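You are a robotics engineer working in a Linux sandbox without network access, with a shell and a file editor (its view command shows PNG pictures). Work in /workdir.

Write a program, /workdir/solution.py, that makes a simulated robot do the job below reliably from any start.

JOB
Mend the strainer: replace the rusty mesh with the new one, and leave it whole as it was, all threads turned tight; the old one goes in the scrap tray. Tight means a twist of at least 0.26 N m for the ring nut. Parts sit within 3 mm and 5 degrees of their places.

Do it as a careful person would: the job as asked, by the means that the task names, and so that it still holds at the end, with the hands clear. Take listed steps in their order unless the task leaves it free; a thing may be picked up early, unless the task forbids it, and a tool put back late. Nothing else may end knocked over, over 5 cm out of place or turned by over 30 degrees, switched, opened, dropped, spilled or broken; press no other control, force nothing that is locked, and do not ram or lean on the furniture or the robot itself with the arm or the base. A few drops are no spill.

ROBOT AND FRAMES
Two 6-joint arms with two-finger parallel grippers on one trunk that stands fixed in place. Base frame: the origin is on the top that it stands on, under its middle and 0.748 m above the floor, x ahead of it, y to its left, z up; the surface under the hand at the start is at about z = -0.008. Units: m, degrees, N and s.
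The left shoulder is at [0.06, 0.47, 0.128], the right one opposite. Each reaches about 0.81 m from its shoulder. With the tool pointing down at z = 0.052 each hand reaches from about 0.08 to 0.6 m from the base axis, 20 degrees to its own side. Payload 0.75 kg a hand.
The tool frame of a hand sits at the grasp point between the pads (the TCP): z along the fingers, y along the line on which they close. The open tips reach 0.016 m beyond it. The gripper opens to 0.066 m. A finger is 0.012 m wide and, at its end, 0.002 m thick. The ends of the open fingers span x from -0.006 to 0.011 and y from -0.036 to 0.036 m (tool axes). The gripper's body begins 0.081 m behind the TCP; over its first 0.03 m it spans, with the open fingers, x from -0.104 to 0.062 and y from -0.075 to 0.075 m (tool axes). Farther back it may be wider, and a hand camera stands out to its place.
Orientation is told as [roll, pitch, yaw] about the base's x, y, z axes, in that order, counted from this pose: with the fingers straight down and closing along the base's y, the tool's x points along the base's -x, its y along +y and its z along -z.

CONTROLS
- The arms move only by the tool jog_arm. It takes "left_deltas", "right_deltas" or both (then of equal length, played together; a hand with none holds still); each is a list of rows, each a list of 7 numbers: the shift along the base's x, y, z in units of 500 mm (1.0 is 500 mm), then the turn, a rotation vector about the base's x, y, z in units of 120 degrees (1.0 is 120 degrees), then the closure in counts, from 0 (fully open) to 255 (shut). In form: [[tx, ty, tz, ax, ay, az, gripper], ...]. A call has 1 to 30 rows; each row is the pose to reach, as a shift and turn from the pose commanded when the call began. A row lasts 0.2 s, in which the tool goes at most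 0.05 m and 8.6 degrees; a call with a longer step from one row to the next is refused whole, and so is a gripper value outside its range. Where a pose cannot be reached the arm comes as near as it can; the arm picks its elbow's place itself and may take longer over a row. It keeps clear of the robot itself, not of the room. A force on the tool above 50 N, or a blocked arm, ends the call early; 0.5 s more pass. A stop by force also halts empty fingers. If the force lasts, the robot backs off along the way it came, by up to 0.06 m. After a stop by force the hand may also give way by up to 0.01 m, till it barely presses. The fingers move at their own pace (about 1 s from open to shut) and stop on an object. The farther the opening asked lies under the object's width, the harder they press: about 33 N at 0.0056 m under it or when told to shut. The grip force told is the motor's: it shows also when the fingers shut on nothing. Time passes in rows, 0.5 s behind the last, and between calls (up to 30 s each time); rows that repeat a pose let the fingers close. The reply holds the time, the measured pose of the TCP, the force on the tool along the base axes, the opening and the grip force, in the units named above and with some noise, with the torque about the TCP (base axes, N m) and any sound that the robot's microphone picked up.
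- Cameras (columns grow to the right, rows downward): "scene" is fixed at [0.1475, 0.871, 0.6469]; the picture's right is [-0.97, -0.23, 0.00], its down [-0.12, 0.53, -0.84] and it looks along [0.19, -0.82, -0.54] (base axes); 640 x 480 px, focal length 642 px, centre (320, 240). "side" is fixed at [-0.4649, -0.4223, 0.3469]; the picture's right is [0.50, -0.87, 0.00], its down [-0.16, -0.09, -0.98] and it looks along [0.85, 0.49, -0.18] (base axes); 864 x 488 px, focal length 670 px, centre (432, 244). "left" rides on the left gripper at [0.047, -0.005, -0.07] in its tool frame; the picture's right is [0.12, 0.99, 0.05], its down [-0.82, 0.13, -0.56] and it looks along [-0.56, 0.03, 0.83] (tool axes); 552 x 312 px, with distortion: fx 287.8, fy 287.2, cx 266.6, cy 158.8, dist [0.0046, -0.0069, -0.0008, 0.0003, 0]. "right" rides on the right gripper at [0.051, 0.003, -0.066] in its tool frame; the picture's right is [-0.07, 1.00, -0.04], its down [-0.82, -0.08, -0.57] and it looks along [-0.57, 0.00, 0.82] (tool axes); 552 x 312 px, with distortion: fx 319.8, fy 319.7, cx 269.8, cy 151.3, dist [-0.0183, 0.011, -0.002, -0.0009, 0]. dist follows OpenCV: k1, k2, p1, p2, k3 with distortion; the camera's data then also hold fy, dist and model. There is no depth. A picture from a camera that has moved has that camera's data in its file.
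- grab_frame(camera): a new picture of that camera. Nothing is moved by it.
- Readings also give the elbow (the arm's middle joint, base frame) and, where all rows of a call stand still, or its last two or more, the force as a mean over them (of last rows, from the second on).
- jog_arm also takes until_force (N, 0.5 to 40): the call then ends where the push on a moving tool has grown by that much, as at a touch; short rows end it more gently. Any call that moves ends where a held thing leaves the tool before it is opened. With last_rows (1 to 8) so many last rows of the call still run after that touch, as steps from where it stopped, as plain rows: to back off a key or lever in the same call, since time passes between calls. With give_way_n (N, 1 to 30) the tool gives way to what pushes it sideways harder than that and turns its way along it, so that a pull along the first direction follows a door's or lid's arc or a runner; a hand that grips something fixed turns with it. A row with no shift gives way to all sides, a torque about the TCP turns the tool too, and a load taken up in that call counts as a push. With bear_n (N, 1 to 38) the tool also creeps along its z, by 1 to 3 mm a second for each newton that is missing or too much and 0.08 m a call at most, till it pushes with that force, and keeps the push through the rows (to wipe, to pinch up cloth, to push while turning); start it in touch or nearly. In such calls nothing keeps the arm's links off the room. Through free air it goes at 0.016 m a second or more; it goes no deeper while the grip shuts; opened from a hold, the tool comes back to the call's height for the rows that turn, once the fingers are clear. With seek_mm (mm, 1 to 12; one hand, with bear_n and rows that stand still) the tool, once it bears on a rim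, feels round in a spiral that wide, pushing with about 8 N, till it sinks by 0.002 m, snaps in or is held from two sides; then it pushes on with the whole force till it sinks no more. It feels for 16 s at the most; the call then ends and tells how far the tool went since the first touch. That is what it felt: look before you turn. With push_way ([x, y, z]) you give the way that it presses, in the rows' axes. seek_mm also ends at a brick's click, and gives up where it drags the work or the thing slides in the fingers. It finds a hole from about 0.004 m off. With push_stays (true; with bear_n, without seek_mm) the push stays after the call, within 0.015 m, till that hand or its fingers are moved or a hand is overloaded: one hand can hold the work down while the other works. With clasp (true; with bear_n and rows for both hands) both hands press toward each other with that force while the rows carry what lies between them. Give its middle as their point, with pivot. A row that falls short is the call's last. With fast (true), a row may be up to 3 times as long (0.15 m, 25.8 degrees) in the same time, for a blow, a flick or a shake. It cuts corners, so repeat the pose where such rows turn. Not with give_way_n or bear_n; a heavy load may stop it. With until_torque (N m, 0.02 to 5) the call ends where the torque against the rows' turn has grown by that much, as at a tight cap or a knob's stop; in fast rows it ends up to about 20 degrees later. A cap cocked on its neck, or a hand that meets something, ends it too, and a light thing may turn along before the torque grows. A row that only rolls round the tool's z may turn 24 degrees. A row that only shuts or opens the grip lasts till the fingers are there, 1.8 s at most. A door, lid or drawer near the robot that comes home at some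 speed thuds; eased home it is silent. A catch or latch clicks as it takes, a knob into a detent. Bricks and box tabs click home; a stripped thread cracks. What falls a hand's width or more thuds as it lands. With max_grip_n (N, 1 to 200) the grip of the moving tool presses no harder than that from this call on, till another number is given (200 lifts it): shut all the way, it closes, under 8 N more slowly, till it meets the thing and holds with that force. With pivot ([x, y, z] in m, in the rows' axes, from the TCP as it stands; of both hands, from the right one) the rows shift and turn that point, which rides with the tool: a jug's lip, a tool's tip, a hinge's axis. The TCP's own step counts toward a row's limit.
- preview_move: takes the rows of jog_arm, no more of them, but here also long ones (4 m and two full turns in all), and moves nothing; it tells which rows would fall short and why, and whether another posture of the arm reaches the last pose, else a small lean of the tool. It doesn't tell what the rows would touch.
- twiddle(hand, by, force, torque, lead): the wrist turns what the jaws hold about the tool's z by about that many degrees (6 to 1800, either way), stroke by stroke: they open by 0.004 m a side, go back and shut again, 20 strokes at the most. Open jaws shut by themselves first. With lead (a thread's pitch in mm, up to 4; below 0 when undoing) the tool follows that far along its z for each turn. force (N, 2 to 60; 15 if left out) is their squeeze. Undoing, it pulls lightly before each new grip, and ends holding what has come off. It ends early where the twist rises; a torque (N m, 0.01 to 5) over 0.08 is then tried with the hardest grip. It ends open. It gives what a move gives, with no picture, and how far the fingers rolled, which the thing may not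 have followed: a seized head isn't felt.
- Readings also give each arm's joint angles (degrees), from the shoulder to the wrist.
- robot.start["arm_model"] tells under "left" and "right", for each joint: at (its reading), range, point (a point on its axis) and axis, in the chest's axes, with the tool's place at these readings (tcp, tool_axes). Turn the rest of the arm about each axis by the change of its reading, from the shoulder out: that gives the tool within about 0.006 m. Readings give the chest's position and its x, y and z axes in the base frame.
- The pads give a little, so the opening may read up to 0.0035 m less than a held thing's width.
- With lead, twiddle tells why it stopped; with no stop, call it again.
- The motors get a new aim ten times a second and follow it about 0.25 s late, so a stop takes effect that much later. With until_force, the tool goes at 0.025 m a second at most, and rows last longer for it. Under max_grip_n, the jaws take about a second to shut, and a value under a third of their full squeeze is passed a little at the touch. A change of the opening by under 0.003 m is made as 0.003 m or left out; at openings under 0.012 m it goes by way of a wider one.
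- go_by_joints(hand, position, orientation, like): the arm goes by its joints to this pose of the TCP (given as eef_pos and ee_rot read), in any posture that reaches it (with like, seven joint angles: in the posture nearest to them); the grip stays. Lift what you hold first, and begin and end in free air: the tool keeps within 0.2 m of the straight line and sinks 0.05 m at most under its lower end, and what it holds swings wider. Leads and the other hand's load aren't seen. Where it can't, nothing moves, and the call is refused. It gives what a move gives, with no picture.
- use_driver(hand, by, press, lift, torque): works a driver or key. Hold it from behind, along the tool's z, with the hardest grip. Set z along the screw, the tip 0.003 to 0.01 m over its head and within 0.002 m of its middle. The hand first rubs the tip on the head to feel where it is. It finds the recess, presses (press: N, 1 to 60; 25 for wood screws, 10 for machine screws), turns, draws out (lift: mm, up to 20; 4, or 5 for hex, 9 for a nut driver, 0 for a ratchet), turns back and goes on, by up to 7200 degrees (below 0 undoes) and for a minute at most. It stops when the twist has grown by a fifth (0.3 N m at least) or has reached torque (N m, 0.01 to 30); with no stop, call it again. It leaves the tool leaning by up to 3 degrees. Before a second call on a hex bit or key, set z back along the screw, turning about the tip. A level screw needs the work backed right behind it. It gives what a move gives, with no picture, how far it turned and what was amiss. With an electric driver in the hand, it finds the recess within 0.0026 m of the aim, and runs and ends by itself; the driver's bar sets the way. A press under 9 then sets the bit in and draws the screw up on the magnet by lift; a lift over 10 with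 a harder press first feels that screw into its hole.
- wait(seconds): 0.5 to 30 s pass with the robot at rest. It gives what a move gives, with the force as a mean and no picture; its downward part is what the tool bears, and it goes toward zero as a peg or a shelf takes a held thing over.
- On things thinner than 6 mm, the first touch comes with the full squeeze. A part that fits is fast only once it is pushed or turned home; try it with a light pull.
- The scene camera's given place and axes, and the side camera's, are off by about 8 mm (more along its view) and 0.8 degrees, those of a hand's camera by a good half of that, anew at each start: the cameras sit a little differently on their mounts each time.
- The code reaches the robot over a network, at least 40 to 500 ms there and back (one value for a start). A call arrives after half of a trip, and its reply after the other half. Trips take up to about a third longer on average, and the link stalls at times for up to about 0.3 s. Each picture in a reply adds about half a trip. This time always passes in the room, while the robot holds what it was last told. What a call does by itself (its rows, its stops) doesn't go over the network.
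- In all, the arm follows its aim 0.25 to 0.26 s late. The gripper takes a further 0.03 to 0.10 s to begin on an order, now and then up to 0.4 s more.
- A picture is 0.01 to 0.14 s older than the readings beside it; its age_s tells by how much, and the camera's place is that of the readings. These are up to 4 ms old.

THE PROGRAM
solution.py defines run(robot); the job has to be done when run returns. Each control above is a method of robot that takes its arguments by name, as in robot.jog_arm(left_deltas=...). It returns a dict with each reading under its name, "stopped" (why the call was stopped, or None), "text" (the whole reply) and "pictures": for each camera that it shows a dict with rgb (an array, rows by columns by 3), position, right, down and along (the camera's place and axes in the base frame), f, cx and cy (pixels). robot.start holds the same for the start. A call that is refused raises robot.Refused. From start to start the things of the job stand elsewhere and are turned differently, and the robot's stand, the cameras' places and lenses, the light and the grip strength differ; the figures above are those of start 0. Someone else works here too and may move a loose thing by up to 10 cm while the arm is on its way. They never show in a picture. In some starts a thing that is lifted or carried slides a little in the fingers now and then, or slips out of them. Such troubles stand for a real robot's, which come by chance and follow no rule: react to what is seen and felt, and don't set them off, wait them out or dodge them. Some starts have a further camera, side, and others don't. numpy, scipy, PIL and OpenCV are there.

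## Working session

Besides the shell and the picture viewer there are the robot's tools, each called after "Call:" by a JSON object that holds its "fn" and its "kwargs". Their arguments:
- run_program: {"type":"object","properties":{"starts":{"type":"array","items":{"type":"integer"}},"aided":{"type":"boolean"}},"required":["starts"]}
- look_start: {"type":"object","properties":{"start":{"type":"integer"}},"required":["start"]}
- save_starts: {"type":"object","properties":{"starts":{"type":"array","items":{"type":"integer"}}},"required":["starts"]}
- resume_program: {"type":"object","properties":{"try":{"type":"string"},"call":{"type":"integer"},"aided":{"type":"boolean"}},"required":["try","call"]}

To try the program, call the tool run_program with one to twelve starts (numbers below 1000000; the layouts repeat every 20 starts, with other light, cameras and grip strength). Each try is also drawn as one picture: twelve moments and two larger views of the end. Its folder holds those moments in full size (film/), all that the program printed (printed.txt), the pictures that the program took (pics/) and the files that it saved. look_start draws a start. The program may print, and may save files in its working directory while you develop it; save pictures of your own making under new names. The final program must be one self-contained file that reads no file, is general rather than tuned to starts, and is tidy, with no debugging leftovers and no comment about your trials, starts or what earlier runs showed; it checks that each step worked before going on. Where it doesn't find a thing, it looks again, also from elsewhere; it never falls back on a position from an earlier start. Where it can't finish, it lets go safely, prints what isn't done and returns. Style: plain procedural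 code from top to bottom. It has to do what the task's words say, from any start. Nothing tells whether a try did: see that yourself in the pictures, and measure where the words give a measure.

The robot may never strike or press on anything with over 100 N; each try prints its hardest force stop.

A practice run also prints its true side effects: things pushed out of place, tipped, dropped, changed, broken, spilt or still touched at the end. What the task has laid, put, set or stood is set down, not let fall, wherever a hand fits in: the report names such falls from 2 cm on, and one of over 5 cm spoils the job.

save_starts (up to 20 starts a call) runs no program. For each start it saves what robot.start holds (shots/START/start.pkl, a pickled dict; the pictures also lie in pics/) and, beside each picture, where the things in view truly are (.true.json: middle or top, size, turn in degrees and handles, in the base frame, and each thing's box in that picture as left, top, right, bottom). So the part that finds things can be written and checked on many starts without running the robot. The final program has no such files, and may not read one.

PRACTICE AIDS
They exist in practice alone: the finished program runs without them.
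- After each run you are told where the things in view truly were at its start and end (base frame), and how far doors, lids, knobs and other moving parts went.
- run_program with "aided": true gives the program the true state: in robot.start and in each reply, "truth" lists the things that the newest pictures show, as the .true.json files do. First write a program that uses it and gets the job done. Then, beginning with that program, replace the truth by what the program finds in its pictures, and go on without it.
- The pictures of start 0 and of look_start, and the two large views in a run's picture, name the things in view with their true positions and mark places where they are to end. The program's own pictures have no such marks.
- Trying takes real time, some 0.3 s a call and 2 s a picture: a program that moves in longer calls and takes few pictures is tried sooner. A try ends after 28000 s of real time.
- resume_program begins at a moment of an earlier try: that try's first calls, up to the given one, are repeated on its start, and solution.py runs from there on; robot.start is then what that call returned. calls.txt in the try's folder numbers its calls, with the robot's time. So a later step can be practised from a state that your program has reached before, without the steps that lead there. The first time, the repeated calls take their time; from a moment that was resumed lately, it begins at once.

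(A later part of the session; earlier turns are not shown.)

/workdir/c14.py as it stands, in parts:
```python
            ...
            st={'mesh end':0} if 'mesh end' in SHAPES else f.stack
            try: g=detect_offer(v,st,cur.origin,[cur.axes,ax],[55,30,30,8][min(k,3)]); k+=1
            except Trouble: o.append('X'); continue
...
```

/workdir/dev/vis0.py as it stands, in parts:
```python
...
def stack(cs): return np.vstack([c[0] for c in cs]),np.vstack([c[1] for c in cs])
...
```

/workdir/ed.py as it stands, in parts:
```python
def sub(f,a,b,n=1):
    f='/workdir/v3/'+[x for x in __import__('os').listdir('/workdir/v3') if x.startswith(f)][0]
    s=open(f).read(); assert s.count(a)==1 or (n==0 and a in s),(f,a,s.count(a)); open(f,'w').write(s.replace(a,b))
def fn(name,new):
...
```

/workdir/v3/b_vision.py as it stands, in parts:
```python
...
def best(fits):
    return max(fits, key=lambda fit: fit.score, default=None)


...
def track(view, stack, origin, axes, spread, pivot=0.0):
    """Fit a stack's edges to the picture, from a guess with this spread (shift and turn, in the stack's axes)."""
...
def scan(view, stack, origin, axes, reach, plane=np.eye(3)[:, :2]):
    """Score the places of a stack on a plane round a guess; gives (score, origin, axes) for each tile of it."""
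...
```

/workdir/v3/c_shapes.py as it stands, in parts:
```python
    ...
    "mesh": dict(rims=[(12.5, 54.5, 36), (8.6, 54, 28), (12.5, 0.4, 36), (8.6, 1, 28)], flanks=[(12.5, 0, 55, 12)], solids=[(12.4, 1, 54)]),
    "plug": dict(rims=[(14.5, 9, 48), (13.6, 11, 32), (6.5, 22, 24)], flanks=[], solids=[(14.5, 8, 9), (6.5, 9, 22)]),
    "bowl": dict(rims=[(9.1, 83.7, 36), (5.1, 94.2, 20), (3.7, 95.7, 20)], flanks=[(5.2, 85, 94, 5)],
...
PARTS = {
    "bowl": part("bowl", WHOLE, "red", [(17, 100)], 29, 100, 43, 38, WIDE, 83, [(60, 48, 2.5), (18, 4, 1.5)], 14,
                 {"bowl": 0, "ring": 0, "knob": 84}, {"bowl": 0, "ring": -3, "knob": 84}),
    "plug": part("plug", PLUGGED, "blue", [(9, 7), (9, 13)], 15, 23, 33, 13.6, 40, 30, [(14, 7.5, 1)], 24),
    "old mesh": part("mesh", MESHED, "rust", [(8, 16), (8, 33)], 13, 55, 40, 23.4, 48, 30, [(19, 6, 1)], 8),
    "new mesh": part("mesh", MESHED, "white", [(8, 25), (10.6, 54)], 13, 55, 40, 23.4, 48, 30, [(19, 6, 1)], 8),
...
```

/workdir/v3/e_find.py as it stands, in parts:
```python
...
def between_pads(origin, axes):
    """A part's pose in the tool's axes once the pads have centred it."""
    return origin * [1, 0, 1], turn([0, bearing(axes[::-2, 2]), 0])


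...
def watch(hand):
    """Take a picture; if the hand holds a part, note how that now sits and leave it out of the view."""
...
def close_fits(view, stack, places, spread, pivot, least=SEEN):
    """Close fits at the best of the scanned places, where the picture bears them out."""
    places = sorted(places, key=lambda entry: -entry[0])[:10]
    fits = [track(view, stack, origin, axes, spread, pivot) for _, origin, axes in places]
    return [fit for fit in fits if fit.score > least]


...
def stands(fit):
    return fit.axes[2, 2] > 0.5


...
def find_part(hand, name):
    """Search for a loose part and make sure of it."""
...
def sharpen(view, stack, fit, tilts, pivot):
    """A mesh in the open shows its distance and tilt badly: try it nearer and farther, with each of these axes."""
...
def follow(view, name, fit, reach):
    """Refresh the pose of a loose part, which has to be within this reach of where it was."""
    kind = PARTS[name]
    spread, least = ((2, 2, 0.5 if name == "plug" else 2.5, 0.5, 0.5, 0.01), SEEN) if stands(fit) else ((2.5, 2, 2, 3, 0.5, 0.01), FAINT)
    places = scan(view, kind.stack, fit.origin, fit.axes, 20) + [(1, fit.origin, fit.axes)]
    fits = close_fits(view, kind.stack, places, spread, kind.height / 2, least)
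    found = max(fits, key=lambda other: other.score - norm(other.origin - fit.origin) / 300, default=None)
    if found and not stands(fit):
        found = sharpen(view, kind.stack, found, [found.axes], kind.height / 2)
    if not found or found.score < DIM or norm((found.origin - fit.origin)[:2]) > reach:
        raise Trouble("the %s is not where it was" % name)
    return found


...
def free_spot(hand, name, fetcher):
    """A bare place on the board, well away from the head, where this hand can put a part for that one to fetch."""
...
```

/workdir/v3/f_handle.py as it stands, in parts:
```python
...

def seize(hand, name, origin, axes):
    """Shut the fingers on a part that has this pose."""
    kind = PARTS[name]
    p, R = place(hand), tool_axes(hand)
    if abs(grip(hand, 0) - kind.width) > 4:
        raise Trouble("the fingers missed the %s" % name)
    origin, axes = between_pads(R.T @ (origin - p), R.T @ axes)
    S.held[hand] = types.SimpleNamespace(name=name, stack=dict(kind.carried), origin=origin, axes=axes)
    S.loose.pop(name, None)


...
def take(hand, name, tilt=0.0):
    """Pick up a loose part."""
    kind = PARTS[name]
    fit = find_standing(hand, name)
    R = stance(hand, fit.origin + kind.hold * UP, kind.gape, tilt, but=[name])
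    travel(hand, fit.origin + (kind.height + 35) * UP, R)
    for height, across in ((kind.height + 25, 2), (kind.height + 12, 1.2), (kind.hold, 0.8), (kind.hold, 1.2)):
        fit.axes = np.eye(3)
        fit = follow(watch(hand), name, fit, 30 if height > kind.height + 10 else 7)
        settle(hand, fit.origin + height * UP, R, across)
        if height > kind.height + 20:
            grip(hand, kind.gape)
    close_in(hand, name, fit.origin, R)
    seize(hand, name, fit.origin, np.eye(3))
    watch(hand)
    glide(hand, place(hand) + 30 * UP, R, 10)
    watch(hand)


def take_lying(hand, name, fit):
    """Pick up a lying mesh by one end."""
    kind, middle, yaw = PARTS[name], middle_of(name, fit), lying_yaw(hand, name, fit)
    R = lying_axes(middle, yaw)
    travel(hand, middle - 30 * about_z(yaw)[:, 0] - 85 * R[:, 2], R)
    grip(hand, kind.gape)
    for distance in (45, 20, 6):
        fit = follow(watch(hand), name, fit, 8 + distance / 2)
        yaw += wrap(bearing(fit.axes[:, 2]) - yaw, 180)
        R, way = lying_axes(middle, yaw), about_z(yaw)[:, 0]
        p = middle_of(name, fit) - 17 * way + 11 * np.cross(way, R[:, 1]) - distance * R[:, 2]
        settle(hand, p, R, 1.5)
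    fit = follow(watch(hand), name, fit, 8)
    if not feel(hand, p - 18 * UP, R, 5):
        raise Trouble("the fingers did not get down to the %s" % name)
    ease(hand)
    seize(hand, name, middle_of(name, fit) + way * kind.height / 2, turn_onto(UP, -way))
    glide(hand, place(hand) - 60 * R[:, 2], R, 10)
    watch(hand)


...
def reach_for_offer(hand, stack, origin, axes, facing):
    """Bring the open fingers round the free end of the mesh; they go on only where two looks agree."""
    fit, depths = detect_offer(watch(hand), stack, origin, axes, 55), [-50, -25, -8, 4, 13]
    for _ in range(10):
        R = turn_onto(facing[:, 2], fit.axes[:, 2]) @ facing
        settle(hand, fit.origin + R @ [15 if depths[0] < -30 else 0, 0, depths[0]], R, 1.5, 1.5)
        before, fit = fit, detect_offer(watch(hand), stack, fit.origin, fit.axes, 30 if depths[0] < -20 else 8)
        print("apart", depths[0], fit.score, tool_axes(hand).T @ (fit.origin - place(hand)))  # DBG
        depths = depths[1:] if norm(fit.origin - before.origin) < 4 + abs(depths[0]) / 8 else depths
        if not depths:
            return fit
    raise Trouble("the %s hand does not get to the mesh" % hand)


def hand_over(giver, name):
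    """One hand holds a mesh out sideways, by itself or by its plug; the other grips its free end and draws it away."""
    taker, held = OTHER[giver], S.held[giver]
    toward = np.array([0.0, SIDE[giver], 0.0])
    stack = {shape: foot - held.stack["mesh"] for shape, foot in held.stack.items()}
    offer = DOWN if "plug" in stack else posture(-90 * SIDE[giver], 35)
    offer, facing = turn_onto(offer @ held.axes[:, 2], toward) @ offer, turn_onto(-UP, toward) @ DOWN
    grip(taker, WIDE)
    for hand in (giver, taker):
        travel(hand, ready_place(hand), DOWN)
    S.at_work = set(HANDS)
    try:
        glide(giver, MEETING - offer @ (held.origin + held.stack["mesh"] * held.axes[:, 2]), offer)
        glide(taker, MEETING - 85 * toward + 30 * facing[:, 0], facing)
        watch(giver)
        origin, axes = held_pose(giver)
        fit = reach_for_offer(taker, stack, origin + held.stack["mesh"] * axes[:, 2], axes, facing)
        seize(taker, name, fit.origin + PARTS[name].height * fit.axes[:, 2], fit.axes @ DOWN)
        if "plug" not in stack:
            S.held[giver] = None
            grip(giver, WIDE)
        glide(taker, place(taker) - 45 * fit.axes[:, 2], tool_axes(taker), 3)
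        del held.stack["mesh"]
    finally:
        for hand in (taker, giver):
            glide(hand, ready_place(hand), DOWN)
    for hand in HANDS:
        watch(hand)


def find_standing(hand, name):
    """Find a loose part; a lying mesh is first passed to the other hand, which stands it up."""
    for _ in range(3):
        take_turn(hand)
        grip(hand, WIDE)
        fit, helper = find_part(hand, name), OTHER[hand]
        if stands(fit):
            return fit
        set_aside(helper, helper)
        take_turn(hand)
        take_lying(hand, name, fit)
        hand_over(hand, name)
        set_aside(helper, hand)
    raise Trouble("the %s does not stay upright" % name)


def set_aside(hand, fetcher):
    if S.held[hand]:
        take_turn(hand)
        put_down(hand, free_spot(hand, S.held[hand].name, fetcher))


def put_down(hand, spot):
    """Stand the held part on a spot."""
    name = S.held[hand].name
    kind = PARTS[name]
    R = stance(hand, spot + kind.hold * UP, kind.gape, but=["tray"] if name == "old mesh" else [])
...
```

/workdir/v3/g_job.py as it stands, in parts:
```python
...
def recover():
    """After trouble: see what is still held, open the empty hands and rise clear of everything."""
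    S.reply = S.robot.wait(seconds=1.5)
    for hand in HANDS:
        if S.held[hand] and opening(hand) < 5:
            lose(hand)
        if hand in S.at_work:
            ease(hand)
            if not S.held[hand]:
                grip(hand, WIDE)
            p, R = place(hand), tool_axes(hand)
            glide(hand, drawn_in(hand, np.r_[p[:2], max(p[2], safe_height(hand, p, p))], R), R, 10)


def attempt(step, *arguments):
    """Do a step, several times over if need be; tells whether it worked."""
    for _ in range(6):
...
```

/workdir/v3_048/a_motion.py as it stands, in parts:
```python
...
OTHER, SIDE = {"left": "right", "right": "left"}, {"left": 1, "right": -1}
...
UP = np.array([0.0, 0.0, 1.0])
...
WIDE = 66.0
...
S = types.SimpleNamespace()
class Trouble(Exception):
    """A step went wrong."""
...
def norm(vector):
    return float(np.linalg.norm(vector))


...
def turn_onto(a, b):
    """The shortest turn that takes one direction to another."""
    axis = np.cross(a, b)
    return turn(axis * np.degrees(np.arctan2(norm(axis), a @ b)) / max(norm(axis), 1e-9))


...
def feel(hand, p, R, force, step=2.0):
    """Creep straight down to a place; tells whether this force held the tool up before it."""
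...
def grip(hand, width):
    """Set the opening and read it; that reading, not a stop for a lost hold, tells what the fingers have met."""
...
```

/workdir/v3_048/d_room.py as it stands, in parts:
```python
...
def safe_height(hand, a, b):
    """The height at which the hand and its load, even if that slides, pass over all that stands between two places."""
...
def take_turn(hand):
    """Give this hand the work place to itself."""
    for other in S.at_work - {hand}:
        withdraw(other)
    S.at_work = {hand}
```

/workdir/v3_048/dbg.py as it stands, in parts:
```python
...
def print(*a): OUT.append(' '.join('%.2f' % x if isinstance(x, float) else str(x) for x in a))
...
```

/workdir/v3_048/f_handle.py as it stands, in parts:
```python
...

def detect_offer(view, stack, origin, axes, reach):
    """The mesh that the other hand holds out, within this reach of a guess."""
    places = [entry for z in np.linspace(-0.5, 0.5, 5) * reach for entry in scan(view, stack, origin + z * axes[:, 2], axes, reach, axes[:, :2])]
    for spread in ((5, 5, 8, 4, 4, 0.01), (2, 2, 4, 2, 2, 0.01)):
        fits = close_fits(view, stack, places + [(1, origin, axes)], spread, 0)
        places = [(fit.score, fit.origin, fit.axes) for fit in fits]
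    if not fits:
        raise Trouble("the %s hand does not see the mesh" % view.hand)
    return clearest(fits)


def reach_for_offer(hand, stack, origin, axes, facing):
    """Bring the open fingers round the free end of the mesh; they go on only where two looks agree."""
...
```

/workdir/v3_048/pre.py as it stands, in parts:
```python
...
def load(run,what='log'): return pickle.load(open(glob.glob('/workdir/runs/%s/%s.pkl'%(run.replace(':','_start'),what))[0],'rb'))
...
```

```bash
cd /workdir && python3 - <<'E'
from ed import *
sub('c_','''    "plug": dict(rims''','''    "mesh end": dict(rims=[(12.5, 0.6, 36), (8.6, 1, 28), (12.5, 5, 36)], flanks=[(12.5, 0, 40, 14)], solids=[(12.4, 1, 54)]),
    "plug": dict(rims''')
fn('sharpen','''
def along_ray(view, stack, fit, pivot):
    """A mesh shows its distance badly: more fits, begun nearer to the camera and farther from it."""
    ray = fit.origin + pivot * fit.axes[:, 2] - view.eye
    return [track(view, stack, fit.origin + step * ray / norm(ray), fit.axes, (1.7, 1.7, 2, 2.5, 2.5, 0.01), pivot) for step in range(-18, 19, 3)]
''')
sub('e_','found = sharpen(view, kind.stack, found, [found.axes], kind.height / 2)','found = best(along_ray(view, kind.stack, found, kind.height / 2))')
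fn('detect_offer','''
def detect_offer(view, stack, origin, axes, reach):
    """The mesh that the other hand holds out, within this reach of a guess."""
    def merit(fit):
        return fit.score - 0.02 * norm(fit.origin - origin) / reach - 0.12 * norm(fit.axes[:, 2] - axes[:, 2])

    places = [entry for z in np.linspace(-0.5, 0.5, 5) * reach for entry in scan(view, stack, origin + z * axes[:, 2], axes, reach, axes[:, :2])]
    fits = close_fits(view, stack, places + [(1, origin, axes)], (4, 4, 6, 2.5, 2.5, 0.01), 0)
    if not fits:
        raise Trouble("the %s hand does not see the mesh" % view.hand)
    return max(fits + along_ray(view, stack, max(fits, key=merit), 0), key=merit)
''')
sub('f_','''    fit, depths = detect_offer(watch(hand), stack, origin, axes, 55), [-50, -25, -8, 4, 13]
''','''    fit = detect_offer(watch(hand), stack, origin, axes, 55)
    depths = [-50, -25, -8, 4, 13] if "plug" in stack else [-50, -25, -8, 7]
''')
sub('f_','''    stack = {shape: foot - held.stack["mesh"] for shape, foot in held.stack.items()}
''','''    stack = {"mesh end": 0, "plug": -held.stack["mesh"]} if "plug" in held.stack else {"mesh end": 0}
''')
sub('f_','''    if abs(grip(hand, 0) - kind.width) > 4:
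''','''    if abs(grip(hand, 0) - kind.width) > 4:
        grip(hand, kind.gape)
''')
sub('f_','''    origin, axes = between_pads(R.T @ (origin - p), R.T @ axes)
    S.held[hand] = types.SimpleNamespace(name=name, stack=dict(kind.carried), origin=origin, axes=axes)
''','''    origin, axes = between_pads(R.T @ (origin - p), R.T @ axes)
    S.held[hand] = types.SimpleNamespace(name=name, stack=dict(kind.carried), origin=origin, axes=axes, crosswise=crosswise)
''')
sub('f_','def seize(hand, name, origin, axes):','def seize(hand, name, origin, axes, crosswise=False):')
sub('f_','turn_onto(UP, -way))','turn_onto(UP, -way), crosswise=True)')
sub('f_','''    for distance in (45, 20, 6):
        fit = follow(watch(hand), name, fit, 8 + distance / 2)
''','''    for distance, above in ((45, 0), (18, 4), (3, 7)):
        fit = follow(watch(hand), name, fit, 10 + distance / 2)
''')
sub('f_','- distance * R[:, 2]\n        settle','- distance * R[:, 2] + above * UP\n        settle')
sub('f_','if not feel(hand, p - 18 * UP, R, 5):','if not feel(hand, p - 25 * UP, R, 5):')
sub('f_','    fit = follow(watch(hand), name, fit, 8)\n','    fit = follow(watch(hand), name, fit, 10)\n')
fn('find_standing','''
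def find_standing(hand, name):
    """Find a loose part; a lying mesh is first stood up."""
    for _ in range(3):
        take_turn(hand)
        grip(hand, WIDE)
        fit = find_part(hand, name)
        if stands(fit):
            return fit
        set_aside(OTHER[hand], OTHER[hand])
        take_turn(hand)
        take_lying(hand, name, fit)
        set_aside(hand, hand)
    raise Trouble("the %s does not stay upright" % name)
''')
fn('set_aside','''
def set_aside(hand, fetcher):
    """Stand what the hand holds on the board; a mesh that was picked up lying is passed to the other hand for that."""
    if S.held[hand] and S.held[hand].crosswise:
        hand_over(hand, S.held[hand].name)
        hand = OTHER[hand]
    if S.held[hand]:
        take_turn(hand)
        put_down(hand, free_spot(hand, S.held[hand].name, fetcher))
''')
sub('g_','''    """After trouble: see what is still held, open the empty hands and rise clear of everything."""''','''    """After trouble: see what is still held, open the empty hands, rise clear of everything and finish standing a mesh up."""''')
sub('g_','''safe_height(hand, p, p))], R), R, 10)
''','''safe_height(hand, p, p))], R), R, 10)
    for hand, held in dict(S.held).items():
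        if held and PARTS[held.name].shape == "mesh" and (held.crosswise or hand == "left"):
            set_aside(hand, "right")
''')
E
cat > c16.py <<'E'
exec(open('/workdir/v3/pre.py').read())
for n,org,ax,V in pickle.load(open('/tmp/offers.pkl','rb')):
    o,a=org,ax; j=[]
    for k,v in enumerate(V):
        g=detect_offer(v,{'mesh end':0,'plug':47} if 'P' in n else {'mesh end':0},o,a,[55,30,30,8][min(k,3)]); j.append((norm(g.origin-o),norm(g.axes[:,2]-a[:,2])*57)); o,a=g.origin,g.axes
    print(n,*['%.0f,%.0f'%x for x in j[1:]],end=' | ')
E
python3 c16.py; echo; sed -n '/#4 scrap/,$p' runs/049_start230/out.txt | cut -c1-150 | head -24; python3 see.py 049:230 109-120 0.6 4
```

```text
212 2,1 1,1 1,1 0,0 1,1 0,0 | 209 2,1 1,1 1,0 0,0 1,0 | 229 3,1 1,1 1,1 1,0 0,0 1,1 | 232 2,1 0,0 1,1 1,1 0,0 | 249 2,1 1,0 1,0 1,0 1,0 | 252 3,2 0,0 1,1 1,1 0,0 0,0 | 269 2,1 4,1 2,1 2,1 1,0 1,2 1,1 | 234 2,1 4,2 1,0 1,1 1,1 | 289 3,2 1,0 2,1 1,1 1,0 0,1 | 226P 5,2 3,1 1,0 2,0 0,0 | 230P 9,3 2,1 1,1 1,0 1,1 | 230 13,3 4,2 2,2 0,1 1,0 | 234P 12,1 1,0 1,0 4,1 3,1 | 238P 3,2 6,2 2,2 3,2 2,2 | 301P 21,6 2,1 2,3 2,3 1,0 | 303P 2,1 3,1 1,0 0,1 2,2 | 305P 6,1 2,0 1,0 4,2 2,2 | 307P 4,1 4,0 1,0 1,0 2,1 | 311P 7,1 3,0 1,0 2,2 0,2 | 312 3,2 0,1 2,1 0,0 0,0 1,0 6,2 | 313P 6,0 4,2 2,1 1,0 4,1 | 317P 17,6 3,1 2,1 1,0 1,0 2,1 | 
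#4 scrap t 356.70 L 52 M 199
Trouble INJ drop old mesh [ 307.  -168.1  105.4]
Trouble: injected loss.
confirm [ 272.5 -255.4    2.6] 0.36 0.31 False (array([ 275. , -255.7,    1.8]), np.float64(0.42869742562837687), np.float64(0.3909724308725666), np.F
confirm [ 272.7 -256.2    3.3] 0.35 0.29 False (array([ 275.2, -255.6,    1.9]), np.float64(0.43040181097583236), np.float64(0.39399000125772804), np.
apart -50 0.32 [-13.1  -2.8  47.4]
apart -25 0.35 [-0.  -0.3 26. ]
apart -8 0.34 [-0.3 -1.3  7.3]
apart 4 0.32 [-1.6  0.1 -2.9]
apart 13 0.32 [  1.2  -0.1 -14.2]
SLID old mesh [ 5.1  1.  -3.9]
#5 fit_part right new mesh t 622.50 L 95 M 328
Trouble INJ head [52.8 54.2  0. ] fit_part/seat
Trouble: a pose is out of reach.
Trouble INJ head [ 25.  -91.3   0. ] fit_part/seat
gate new mesh [-0.6  0.  50.9] 52
seat new mesh [-0.5 -1.  21.5]
Trouble: the strainer is not where it was.
Trouble: the strainer is not where it was.
Trouble: the strainer is not where it was.
Trouble: the strainer is not where it was.
Trouble: the strainer is not where it was.
Not done: fit the new mesh.
Not done: fit the plug.
```

View /tmp/m.png

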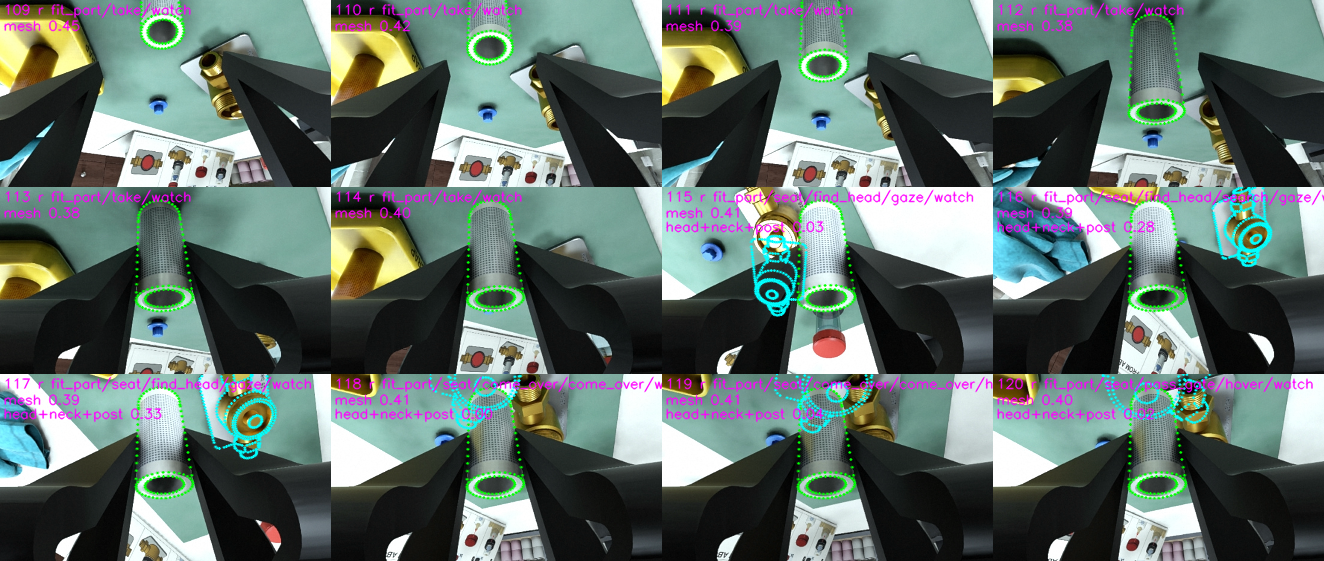

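```bash
cd /workdir && ls && wc v3/*.py && cat v3/a_motion.py
```

```text
__pycache__
bw.py
c1.py
c10.py
c11.py
c12.py
c13.py
c14.py
c15.py
c16.py
c2.py
c3.py
c4.py
c5.py
c6.py
c7.py
c8.py
c9.py
dev
ed.py
fg.py
fo.py
ga.py
ga2.py
ga3.py
ga4.py
ga5.py
ga6.py
ga7.py
ga8.py
ga9.py
gz.py
hd.py
js.py
kb.py
kd.py
ly.py
ly2.py
ly3.py
ly4.py
mk.sh
mk2.sh
mk3.py
mont.py
ob.py
pics
pol.py
res.py
rg.py
rr.py
rs.py
runs
see.py
shots
sl.py
sl2.py
sl3.py
solution.py
st.py
start0
tab.py
tp.py
tr.py
tw.py
v2
v3
v3_029
v3_033
v3_039
v3_042
v3_045
v3_048
v3_knoboff
xp
xp_det.py
xp_det2.py
  328  1470 11370 v3/a_motion.py
  336  2380 17275 v3/b_vision.py
   42   414  2833 v3/c_shapes.py
  120   760  5074 v3/d_room.py
   56   347  3477 v3/dbg.py
  345  2372 17505 v3/e_find.py
  286  1644 12200 v3/f_handle.py
  388  1776 14610 v3/g_job.py
   25    83  1506 v3/pre.py
 1926 11246 85850 total
import types

import cv2
import numpy as np
from scipy.optimize import least_squares
from scipy.spatial.transform import Rotation

# Lengths are in millimetres and angles in degrees throughout.
HANDS = ("left", "right")
OTHER, SIDE = {"left": "right", "right": "left"}, {"left": 1, "right": -1}
JOINTS = [0, 1, 3, 4, 5, 6]
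DOWN = np.diag([-1.0, 1.0, -1.0])
UP = np.array([0.0, 0.0, 1.0])
WRIST_REACH = 597.0
WIDE = 66.0

# A joint's aim leads its reading by its sag, and by its friction in the way that it runs.
SAG = np.array([0, -1.2, -0.46, 0, 0, 0])
FRICTION = np.array([0.12, 1.05, 0.32, 0.05, 0.13, 0.12])
STIFFNESS = np.array([750, 4600, 4000, 180, 650, 180])  # N mm for each degree of lead

S = types.SimpleNamespace()


class Trouble(Exception):
    """A step went wrong."""


# ---------------------------------------------------------------- geometry

def turn(vector):
    return Rotation.from_rotvec(vector, degrees=True).as_matrix()


def turn_of(matrix):
    return Rotation.from_matrix(matrix).as_rotvec(degrees=True)


def about_z(angle):
    return turn([0, 0, angle])


def norm(vector):
    return float(np.linalg.norm(vector))


def wrap(angle, period=360):
    return (angle + period / 2) % period - period / 2


def bearing(vector):
    return float(np.degrees(np.arctan2(vector[1], vector[0])))


def spots_round(middle, circles, first=0.0):
    """Places on level circles (radius, count), each from this bearing on."""
    return [middle + radius * about_z(first + 360 * index / count)[:, 0] for radius, count in circles for index in range(count)]


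def turn_onto(a, b):
    """The shortest turn that takes one direction to another."""
    axis = np.cross(a, b)
    return turn(axis * np.degrees(np.arctan2(norm(axis), a @ b)) / max(norm(axis), 1e-9))


def posture(yaw, tilt=0.0):
    """Tool axes: fingers down, tilted forward toward the yaw, with the camera behind them."""
    return about_z(yaw) @ turn([0, -tilt, 0]) @ DOWN


def yaw_of(R):
    return bearing(R[:, 1]) - 90


# ---------------------------------------------------------------- arm model

def arm_model(start, hand):
    data = start["arm_model"][hand]
    chest = np.array(start["chest position"])
    axes = np.array(data["axis"])[JOINTS]
    return types.SimpleNamespace(
        at=np.array(data["at"])[JOINTS],
        points=(np.array(data["point"])[JOINTS] + chest) * 1000,
        axes=axes / np.linalg.norm(axes, axis=1)[:, None],
        tcp=(np.array(data["tcp"]) + chest) * 1000,
        tool=Rotation.from_matrix(np.array(data["tool_axes"]).T).as_matrix())


def forward(hand, angles):
    """Tool place, tool axes and Jacobian (per radian) at these joint angles."""
    arm = S.arm[hand]
    R, t, axes, points = np.eye(3), np.zeros(3), [], []
    for axis, point, step in zip(arm.axes, arm.points, turn(arm.axes * (angles - arm.at)[:, None])):
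        axes.append(R @ axis)
        points.append(R @ point + t)
        t, R = t + R @ (point - step @ point), R @ step
    p = R @ arm.tcp + t
    return p, R @ arm.tool, np.hstack([np.cross(axes, p - np.array(points)), axes]).T


def inverse(hand, p, R, angles):
    angles = np.array(angles, float)
    weight = np.array([1, 1, 1, 1000, 1000, 1000.0])
    for _ in range(40):
        p0, R0, J = forward(hand, angles)
        error = np.r_[p - p0, np.radians(turn_of(R @ R0.T))] * weight
        if np.abs(error).max() < 0.005:
            break
        J = J * weight[:, None]
        step = np.degrees(np.linalg.solve(J.T @ J + np.eye(6), J.T @ error))
        angles += step * min(1, 15 / max(np.abs(step).max(), 1e-9))
    return angles


def shoulder(hand):
    return S.arm[hand].points[1]


def outward(hand, p):
    return bearing(p - shoulder(hand))


def stretch(hand, p, R=DOWN):
    """Distance from the shoulder to the wrist with the tool at this pose."""
    arm = S.arm[hand]
    length = (arm.tcp - arm.points[4]) @ arm.tool[:, 2]
    return norm(p - length * R[:, 2] - shoulder(hand))


# ---------------------------------------------------------------- readings

def read_pose(hand):
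    angles = S.reply[hand + "_ee_rot"]
    return np.array(S.reply[hand + "_eef_pos"]) * 1000, Rotation.from_euler("xyz", angles, degrees=True).as_matrix() @ DOWN


def read_joints(hand):
    return inverse(hand, *read_pose(hand), np.array(S.reply[hand + "_joint angles"])[JOINTS])


def place(hand):
    return read_pose(hand)[0]


def opening(hand):
    return S.reply[hand + "_width"] * 1000


def support(hand):
    """Upward force on the tool."""
    return S.reply[hand + "_contact_force"][2]


def twist(hand):
    """Torque about the tool's axis, anticlockwise seen from above."""
    return -read_pose(hand)[1][:, 2] @ S.reply[hand + "_ft_torque"]


def wrist(hand):
    """How far the wrist is rolled from its middle, anticlockwise seen from above."""
    angles = read_joints(hand)
    return angles[5] * np.sign(forward(hand, angles)[2][5, 5])


def lean(hand, p):
    """How the hand truly leans from its reading; that swings with the arm."""
    swing = about_z(outward(hand, p))
    return swing @ S.lean[hand] @ swing.T


def as_true(hand, p, R):
    return lean(hand, p) @ R @ about_z(S.skew[hand])


def as_read(hand, p, R):
    return lean(hand, p).T @ R @ about_z(-S.skew[hand])


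def tool_axes(hand):
    return as_true(hand, *read_pose(hand))


# ---------------------------------------------------------------- moving

def fell_short():
    return "out of reach" in S.reply["text"]


def lead(hand):
    angles = read_joints(hand)
    return inverse(hand, *S.aim[hand], angles) - angles


def play(hand, poses):
    """Aim the hand at these poses, one row each, and note how much of each joint's friction is taken up."""
    angles, extra = read_joints(hand), lead(hand)
    for first in range(0, len(poses), 30):
        p0, R0 = S.aim[hand]
        part = poses[first:first + 30]
        rows = [[*((p - p0) / 500).tolist(), *(turn_of(R @ R0.T) / 120).tolist(), S.closure[hand]] for p, R in part]
        S.reply = S.robot.jog_arm(**{hand + "_deltas": rows})
        S.aim[hand] = part[-1]
        if S.reply["stopped"]:
            S.aim[hand] = forward(hand, read_joints(hand) + 0.3 * SAG)[:2]
            raise Trouble("the %s arm was stopped: %s" % (hand, S.reply["stopped"]))
        if fell_short():
            S.aim[hand] = forward(hand, read_joints(hand) + SAG + S.strain[hand])[:2]
            return
    run = read_joints(hand) - angles
    strained = np.clip(S.strain[hand] + lead(hand) - extra, -FRICTION, FRICTION)
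    S.strain[hand] = np.where(np.abs(run) > np.maximum(0.07, FRICTION / 4), np.sign(run) * FRICTION, strained)


def glide(hand, p, R, step=30.0):
    """Go straight to a pose (R: true axes), giving each joint the lead that it needs."""
    p = np.array(p, float)
    R = as_read(hand, p, R)
    if stretch(hand, p, R) > WRIST_REACH:
        raise Trouble("a pose is out of reach")
    p0, R0 = read_pose(hand)
    swing = turn_of(R @ R0.T)
    count = int(max(1, np.ceil(norm(p - p0) / step), np.ceil(norm(swing) / 6)))
    mark = angles = read_joints(hand)
    strain, aims = S.strain[hand], []
    for part in np.arange(1, count + 1) / count:
        before, angles = angles, inverse(hand, p0 + part * (p - p0), turn(part * swing) @ R0, angles)
        runs = np.abs(angles - mark) > 0.12
        strain, mark = np.where(runs, np.sign(angles - mark) * FRICTION, strain), np.where(runs, angles, mark)
        aims += [angles + SAG + strain] if aims else [before + SAG + strain, angles + SAG + strain]
    poses = [S.aim[hand]]
    for aim in aims:
        (pa, Ra), (pb, Rb, _) = poses[-1], forward(hand, aim)
        swing = turn_of(Rb @ Ra.T)
        count = int(max(1, np.ceil(norm(pb - pa) / 48), np.ceil(norm(swing) / 8.3)))
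        poses += [(pa + part * (pb - pa), turn(part * swing) @ Ra) for part in np.arange(1, count + 1) / count]
    play(hand, poses[1:] + poses[-1:])
    S.strain[hand] = strain
    S.aim[hand] = forward(hand, read_joints(hand) + 0.88 * lead(hand) + 0.12 * (SAG + strain))[:2]


def tip(hand):
    """The point that has to be placed, in the tool's axes."""
    return S.held[hand].origin if S.held[hand] else np.zeros(3)


def miss(hand, p, R):
    return place(hand) - p + (tool_axes(hand) - R) @ tip(hand)


def creep(hand, p, R):
    """One short step toward a pose; rather than reverse the sticky shoulder, the tool pitches a little."""
    angles = read_joints(hand)
    run = inverse(hand, p, as_read(hand, p, R), angles) - angles
    _, axes, J = forward(hand, angles)
    pitch = np.linalg.pinv(J) @ np.r_[np.cross(axes @ tip(hand), J[3:, 1]), J[3:, 1]]
    if abs(run[1]) < 0.6 * abs(pitch[1]) and np.sign(run[1]) * S.strain[hand][1] < FRICTION[1] / 2:
        run -= pitch * run[1] / pitch[1]
    uptake = np.where(np.abs(run) > 0.05, np.sign(run) * FRICTION - S.strain[hand], 0)
    play(hand, [forward(hand, angles + lead(hand) + run + uptake)[:2]] * 2)


def settle(hand, p, R, across=0.7, height=1.5):
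    """Move until the reading is at the pose."""
    for _ in range(7):
        off, askew = miss(hand, p, R), norm(turn_of(tool_axes(hand) @ R.T))
        if norm(off[:2]) < across and abs(off[2]) < height and askew < 1:
            return
        if norm(off) > 8 or askew > 2.5 or abs(support(hand)) > 6:
            glide(hand, p, R, 10)
        else:
            creep(hand, p, R)


def nudge(hand, rise=0.0, rows=2):
    """Raise or lower the aim, whatever the tool meets."""
    p, R = S.aim[hand]
    play(hand, [(p + rise * UP, R)] * rows)


def feel(hand, p, R, force, step=2.0):
    """Creep straight down to a place; tells whether this force held the tool up before it."""
    for _ in range(int((place(hand)[2] - p[2]) / step + force + 8)):
        height = place(hand)[2]
        if support(hand) > 5:
            nudge(hand, -max(1.5, (force - support(hand)) / 4))
        else:
            creep(hand, np.r_[p[:2], height - step], R)
        if place(hand)[2] < p[2]:
            return False
        if support(hand) > force + 8 * max(0, height - place(hand)[2] - 0.6):
            break
    return True


def ease(hand):
    """Stop pushing or pulling."""
    for _ in range(5):
        if abs(support(hand) - 1) > 3.5:
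            nudge(hand, (support(hand) - 1) / 2.5)


def grip(hand, width):
    """Set the opening and read it; that reading, not a stop for a lost hold, tells what the fingers have met."""
    S.closure[hand] = int(round(255 * (1 - width / WIDE)))
    try:
        nudge(hand)
    except Trouble as trouble:
        if "left the tool" not in str(trouble):
            raise
        rest(hand)
    return opening(hand)


def rest(hand):
    """Aim the joints at where they are, so that the tool neither pushes nor creeps on."""
    play(hand, [forward(hand, read_joints(hand) + SAG)[:2]])
    S.strain[hand] = np.zeros(6)


def roll(hand, angle, step=20.0, rise=0.0, press=0.0):
    """Turn the wrist alone, anticlockwise seen from above; first press straight down so many newtons harder."""
    angles = read_joints(hand)
    J = forward(hand, angles)[2]
    start = angles + lead(hand) - press * J[2] / STIFFNESS
    change = np.degrees(np.linalg.pinv(J)[:, 2] * rise)
    change[5] += angle * np.sign(J[5, 5])
    parts = np.linspace(0, 1, 1 + int(max(1, np.ceil(abs(angle) / step))))
    play(hand, [forward(hand, start + part * change)[:2] for part in parts])
```

```bash
cd /workdir && cat v3/f_handle.py
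```

```text
# ---------------------------------------------------------------- handling parts

MEETING = np.array([200.0, 0.0, 265.0])


def upright(hand, spot, R):
    """The tool pose near these axes at which the held part stands on a spot; with none, the TCP is there."""
    held = S.held[hand]
    if not held:
        return spot, R
    R = turn_onto(R @ held.axes[:, 2], UP) @ R
    return spot - R @ held.origin, R


def seize(hand, name, origin, axes, crosswise=False):
    """Shut the fingers on a part that has this pose."""
    kind = PARTS[name]
    p, R = place(hand), tool_axes(hand)
    if abs(grip(hand, 0) - kind.width) > 4:
        grip(hand, kind.gape)
        raise Trouble("the fingers missed the %s" % name)
    origin, axes = between_pads(R.T @ (origin - p), R.T @ axes)
    S.held[hand] = types.SimpleNamespace(name=name, stack=dict(kind.carried), origin=origin, axes=axes, crosswise=crosswise)
    S.loose.pop(name, None)


def release(hand):
    """Let the held part go and rise clear of it."""
    kind = PARTS[S.held[hand].name]
    ease(hand)
    p, R, top = place(hand), tool_axes(hand), hull(S.held[hand].stack, *held_pose(hand))[:, 2].max()
    S.held[hand] = None
    grip(hand, kind.gape)
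    glide(hand, drawn_in(hand, np.r_[p[:2], top + 30], R), R, 10)


def close_in(hand, name, foot, R):
    """The last step before a grip: the plug's short handle is found by touching the disc under it."""
    if name == "plug":
        grip(hand, 20)
        if not feel(hand, foot + 18 * UP, R, 6):
            raise Trouble("the fingers did not meet the plug")


def take(hand, name, tilt=0.0):
    """Pick up a loose part."""
    kind = PARTS[name]
    fit = find_standing(hand, name)
    R = stance(hand, fit.origin + kind.hold * UP, kind.gape, tilt, but=[name])
    travel(hand, fit.origin + (kind.height + 35) * UP, R)
    for height, across in ((kind.height + 25, 2), (kind.height + 12, 1.2), (kind.hold, 0.8), (kind.hold, 1.2)):
        fit.axes = np.eye(3)
        fit = follow(watch(hand), name, fit, 30 if height > kind.height + 10 else 7)
        settle(hand, fit.origin + height * UP, R, across)
        if height > kind.height + 20:
            grip(hand, kind.gape)
    close_in(hand, name, fit.origin, R)
    seize(hand, name, fit.origin, np.eye(3))
    watch(hand)
    glide(hand, place(hand) + 30 * UP, R, 10)
    watch(hand)


def take_lying(hand, name, fit):
    """Pick up a lying mesh by one end."""
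    kind, middle, yaw = PARTS[name], middle_of(name, fit), lying_yaw(hand, name, fit)
    R = lying_axes(middle, yaw)
    travel(hand, middle - 30 * about_z(yaw)[:, 0] - 85 * R[:, 2], R)
    grip(hand, kind.gape)
    for distance, above in ((45, 0), (18, 4), (3, 7)):
        fit = follow(watch(hand), name, fit, 10 + distance / 2)
        yaw += wrap(bearing(fit.axes[:, 2]) - yaw, 180)
        R, way = lying_axes(middle, yaw), about_z(yaw)[:, 0]
        p = middle_of(name, fit) - 17 * way + 11 * np.cross(way, R[:, 1]) - distance * R[:, 2] + above * UP
        settle(hand, p, R, 1.5)
    fit = follow(watch(hand), name, fit, 10)
    if not feel(hand, p - 25 * UP, R, 5):
        raise Trouble("the fingers did not get down to the %s" % name)
    ease(hand)
    seize(hand, name, middle_of(name, fit) + way * kind.height / 2, turn_onto(UP, -way), crosswise=True)
    glide(hand, place(hand) - 60 * R[:, 2], R, 10)
    watch(hand)


def ready_place(hand):
    return MEETING + [35, 175 * SIDE[hand], 0]


def detect_offer(view, stack, origin, axes, reach):
    """The mesh that the other hand holds out, within this reach of a guess."""
    def merit(fit):
        return fit.score - 0.02 * norm(fit.origin - origin) / reach - 0.12 * norm(fit.axes[:, 2] - axes[:, 2])

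    places = [entry for z in np.linspace(-0.5, 0.5, 5) * reach for entry in scan(view, stack, origin + z * axes[:, 2], axes, reach, axes[:, :2])]
    fits = close_fits(view, stack, places + [(1, origin, axes)], (4, 4, 6, 2.5, 2.5, 0.01), 0)
    if not fits:
        raise Trouble("the %s hand does not see the mesh" % view.hand)
    return max(fits + along_ray(view, stack, max(fits, key=merit), 0), key=merit)


def reach_for_offer(hand, stack, origin, axes, facing):
    """Bring the open fingers round the free end of the mesh; they go on only where two looks agree."""
    fit = detect_offer(watch(hand), stack, origin, axes, 55)
    depths = [-50, -25, -8, 4, 13] if "plug" in stack else [-50, -25, -8, 7]
    for _ in range(10):
        R = turn_onto(facing[:, 2], fit.axes[:, 2]) @ facing
        settle(hand, fit.origin + R @ [15 if depths[0] < -30 else 0, 0, depths[0]], R, 1.5, 1.5)
        before, fit = fit, detect_offer(watch(hand), stack, fit.origin, fit.axes, 30 if depths[0] < -20 else 8)
        print("apart", depths[0], fit.score, tool_axes(hand).T @ (fit.origin - place(hand)))  # DBG
        depths = depths[1:] if norm(fit.origin - before.origin) < 4 + abs(depths[0]) / 8 else depths
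        if not depths:
            return fit
    raise Trouble("the %s hand does not get to the mesh" % hand)


def hand_over(giver, name):
    """One hand holds a mesh out sideways, by itself or by its plug; the other grips its free end and draws it away."""
    taker, held = OTHER[giver], S.held[giver]
    toward = np.array([0.0, SIDE[giver], 0.0])
    stack = {"mesh end": 0, "plug": -held.stack["mesh"]} if "plug" in held.stack else {"mesh end": 0}
    offer = DOWN if "plug" in stack else posture(-90 * SIDE[giver], 35)
    offer, facing = turn_onto(offer @ held.axes[:, 2], toward) @ offer, turn_onto(-UP, toward) @ DOWN
    grip(taker, WIDE)
    for hand in (giver, taker):
        travel(hand, ready_place(hand), DOWN)
    S.at_work = set(HANDS)
    try:
        glide(giver, MEETING - offer @ (held.origin + held.stack["mesh"] * held.axes[:, 2]), offer)
        glide(taker, MEETING - 85 * toward + 30 * facing[:, 0], facing)
        watch(giver)
        origin, axes = held_pose(giver)
        fit = reach_for_offer(taker, stack, origin + held.stack["mesh"] * axes[:, 2], axes, facing)
        seize(taker, name, fit.origin + PARTS[name].height * fit.axes[:, 2], fit.axes @ DOWN)
        if "plug" not in stack:
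            S.held[giver] = None
            grip(giver, WIDE)
        glide(taker, place(taker) - 45 * fit.axes[:, 2], tool_axes(taker), 3)
        del held.stack["mesh"]
    finally:
        for hand in (taker, giver):
            glide(hand, ready_place(hand), DOWN)
    for hand in HANDS:
        watch(hand)


def find_standing(hand, name):
    """Find a loose part; a lying mesh is first stood up."""
    for _ in range(3):
        take_turn(hand)
        grip(hand, WIDE)
        fit = find_part(hand, name)
        if stands(fit):
            return fit
        set_aside(OTHER[hand], OTHER[hand])
        take_turn(hand)
        take_lying(hand, name, fit)
        set_aside(hand, hand)
    raise Trouble("the %s does not stay upright" % name)


def set_aside(hand, fetcher):
    """Stand what the hand holds on the board; a mesh that was picked up lying is passed to the other hand for that."""
    if S.held[hand] and S.held[hand].crosswise:
        hand_over(hand, S.held[hand].name)
        hand = OTHER[hand]
    if S.held[hand]:
        take_turn(hand)
        put_down(hand, free_spot(hand, S.held[hand].name, fetcher))


def put_down(hand, spot):
    """Stand the held part on a spot."""
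    name = S.held[hand].name
    kind = PARTS[name]
    R = stance(hand, spot + kind.hold * UP, kind.gape, but=["tray"] if name == "old mesh" else [])
    spot = spot - min(S.held[hand].stack.values()) * UP
    travel(hand, *upright(hand, spot + 35 * UP, R))
    watch(hand)
    glide(hand, *upright(hand, spot + 12 * UP, R), 10)
    if not feel(hand, *upright(hand, spot - 20 * UP, R), 6):
        raise Trouble("the %s found no footing" % name)
    S.loose[name] = S.last_seen[name] = held_pose(hand)[0]
    release(hand)


def head_stance(hand, height):
    """Tool axes for work on the head, with its pipes to either side of the picture where the reach allows."""
    p = S.head[hand] + height * UP
    tilt = tilt_for(hand, p)
    offset = wrap(S.heading[hand] + 90 - outward(hand, p), 180)
    return posture(outward(hand, p) + (0 if tilt else offset), tilt)


def hover(hand, height, R, across=0.7):
    """Bring the held part's foot, or else the TCP, onto the head's axis at this height."""
    for _ in range(4):
        settle(hand, *upright(hand, S.head[hand] + height * UP, R), across)
        view = watch(hand)
        sight_head(view)
        miss = upright(hand, S.head[hand] + height * UP, R)[0] - place(hand)
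        if norm(miss[:2]) < across + 0.2 and abs(miss[2]) < 2.5:
            break
    return view


def come_over(hand, height, R):
    travel(hand, *upright(hand, S.head[hand] + height * UP, R))
    sight_head(watch(hand), (5, 5, 4, 1, 1, 4))
    hover(hand, height, R, 1.5)


def lift_off(hand, name):
    """Draw the uppermost part off the head."""
    kind = PARTS[name]
    foot = S.stack[kind.shape]
    grip(hand, WIDE)
    find_head(hand)
    R = head_stance(hand, foot + kind.hold + kind.draw)
    come_over(hand, foot + kind.height + 28, R)
    grip(hand, kind.gape)
    hover(hand, foot + kind.hold, R, 0.9)
    close_in(hand, name, S.head[hand] + foot * UP, R)
    seize(hand, name, S.head[hand] + foot * UP, np.eye(3))
    p = place(hand)
    glide(hand, p + 12 * UP, R, 3)
    for _ in range(6):
        if place(hand)[2] < p[2] + 8:
            nudge(hand, 3)
    view, rise = watch(hand), place(hand)[2] - p[2]
    fits = [track(view, {"head": 0}, S.head[hand] + z * UP, about_z(S.heading[hand]), (2, 2, 1.5, 1, 1, 3)) for z in (0, rise)]
    print("lift", name, rise, support(hand), *[x for fit in fits for x in (fit.score, fit.origin - S.head[hand])])  # DBG
    if rise < 8 or best(fits).origin[2] > S.head[hand][2] + 0.6 * rise:
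        feel(hand, p - 3 * UP, R, 6)
        release(hand)
        raise Trouble("the %s does not come off" % name)
    set_stage(kind.stage - 1)
    for _ in range(3):
        rest_of_way = S.head[hand][2] + foot + kind.draw - held_pose(hand)[0][2]
        if rest_of_way > 7:
            glide(hand, drawn_in(hand, np.r_[p[:2], place(hand)[2] + rest_of_way], R), R, 6)
            watch(hand)


def pass_gate(hand, before, behind, leeway, R):
    """Line the held part up at one height and lower it past another; where it catches, try a little to the side."""
    if held_pose(hand)[0][2] > S.head[hand][2] + before + 15:
        feel(hand, *upright(hand, S.head[hand] + (before + 4) * UP, R), 7, 5)
    for offset in spots_round(np.zeros(3), ((0, 1), (leeway, 5), (1.9 * leeway, 8))):
        hover(hand, before, R, 0.6)
        feel(hand, *upright(hand, S.head[hand] + offset + (behind - 1) * UP, R), 8)
        print("gate", S.held[hand].name, held_pose(hand)[0] - S.head[hand], behind)  # DBG
        if held_pose(hand)[0][2] < S.head[hand][2] + behind:
            return
    raise Trouble("the %s does not go in" % S.held[hand].name)


def carry_height(name):
    """The TCP's height over the board when it holds this part just clear of the head."""
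    kind = PARTS[name]
    return SEATS[kind.shape] + kind.hold + kind.draw


def can_seat(hand, name):
    """Whether the hand holds this part in such a way that it can bring it upright over the head."""
    if not S.held[hand] or S.held[hand].name != name:
        return False
    p, R = upright(hand, S.head[hand] + (carry_height(name) - PARTS[name].hold) * UP, head_stance(hand, carry_height(name)))
    return stretch(hand, p, as_read(hand, p, R)) < WRIST_REACH - 2


def seat(hand, name):
    """Lower the held part onto the head and push it home."""
    kind = PARTS[name]
    home = SEATS[kind.shape]
    find_head(hand, yaw_of(head_stance(hand, carry_height(name))))
    R = head_stance(hand, carry_height(name))
    come_over(hand, home + kind.draw, R)
    for before, behind, leeway in kind.gates:
        pass_gate(hand, home + before, home + behind, leeway, R)
    feel(hand, *upright(hand, S.head[hand] + (home - 8) * UP, R), 8)
    feel(hand, place(hand) - 15 * UP, tool_axes(hand), kind.push)
    print("seat", name, held_pose(hand)[0] - S.head[hand])  # DBG
    set_stage(kind.stage)
    release(hand)
```

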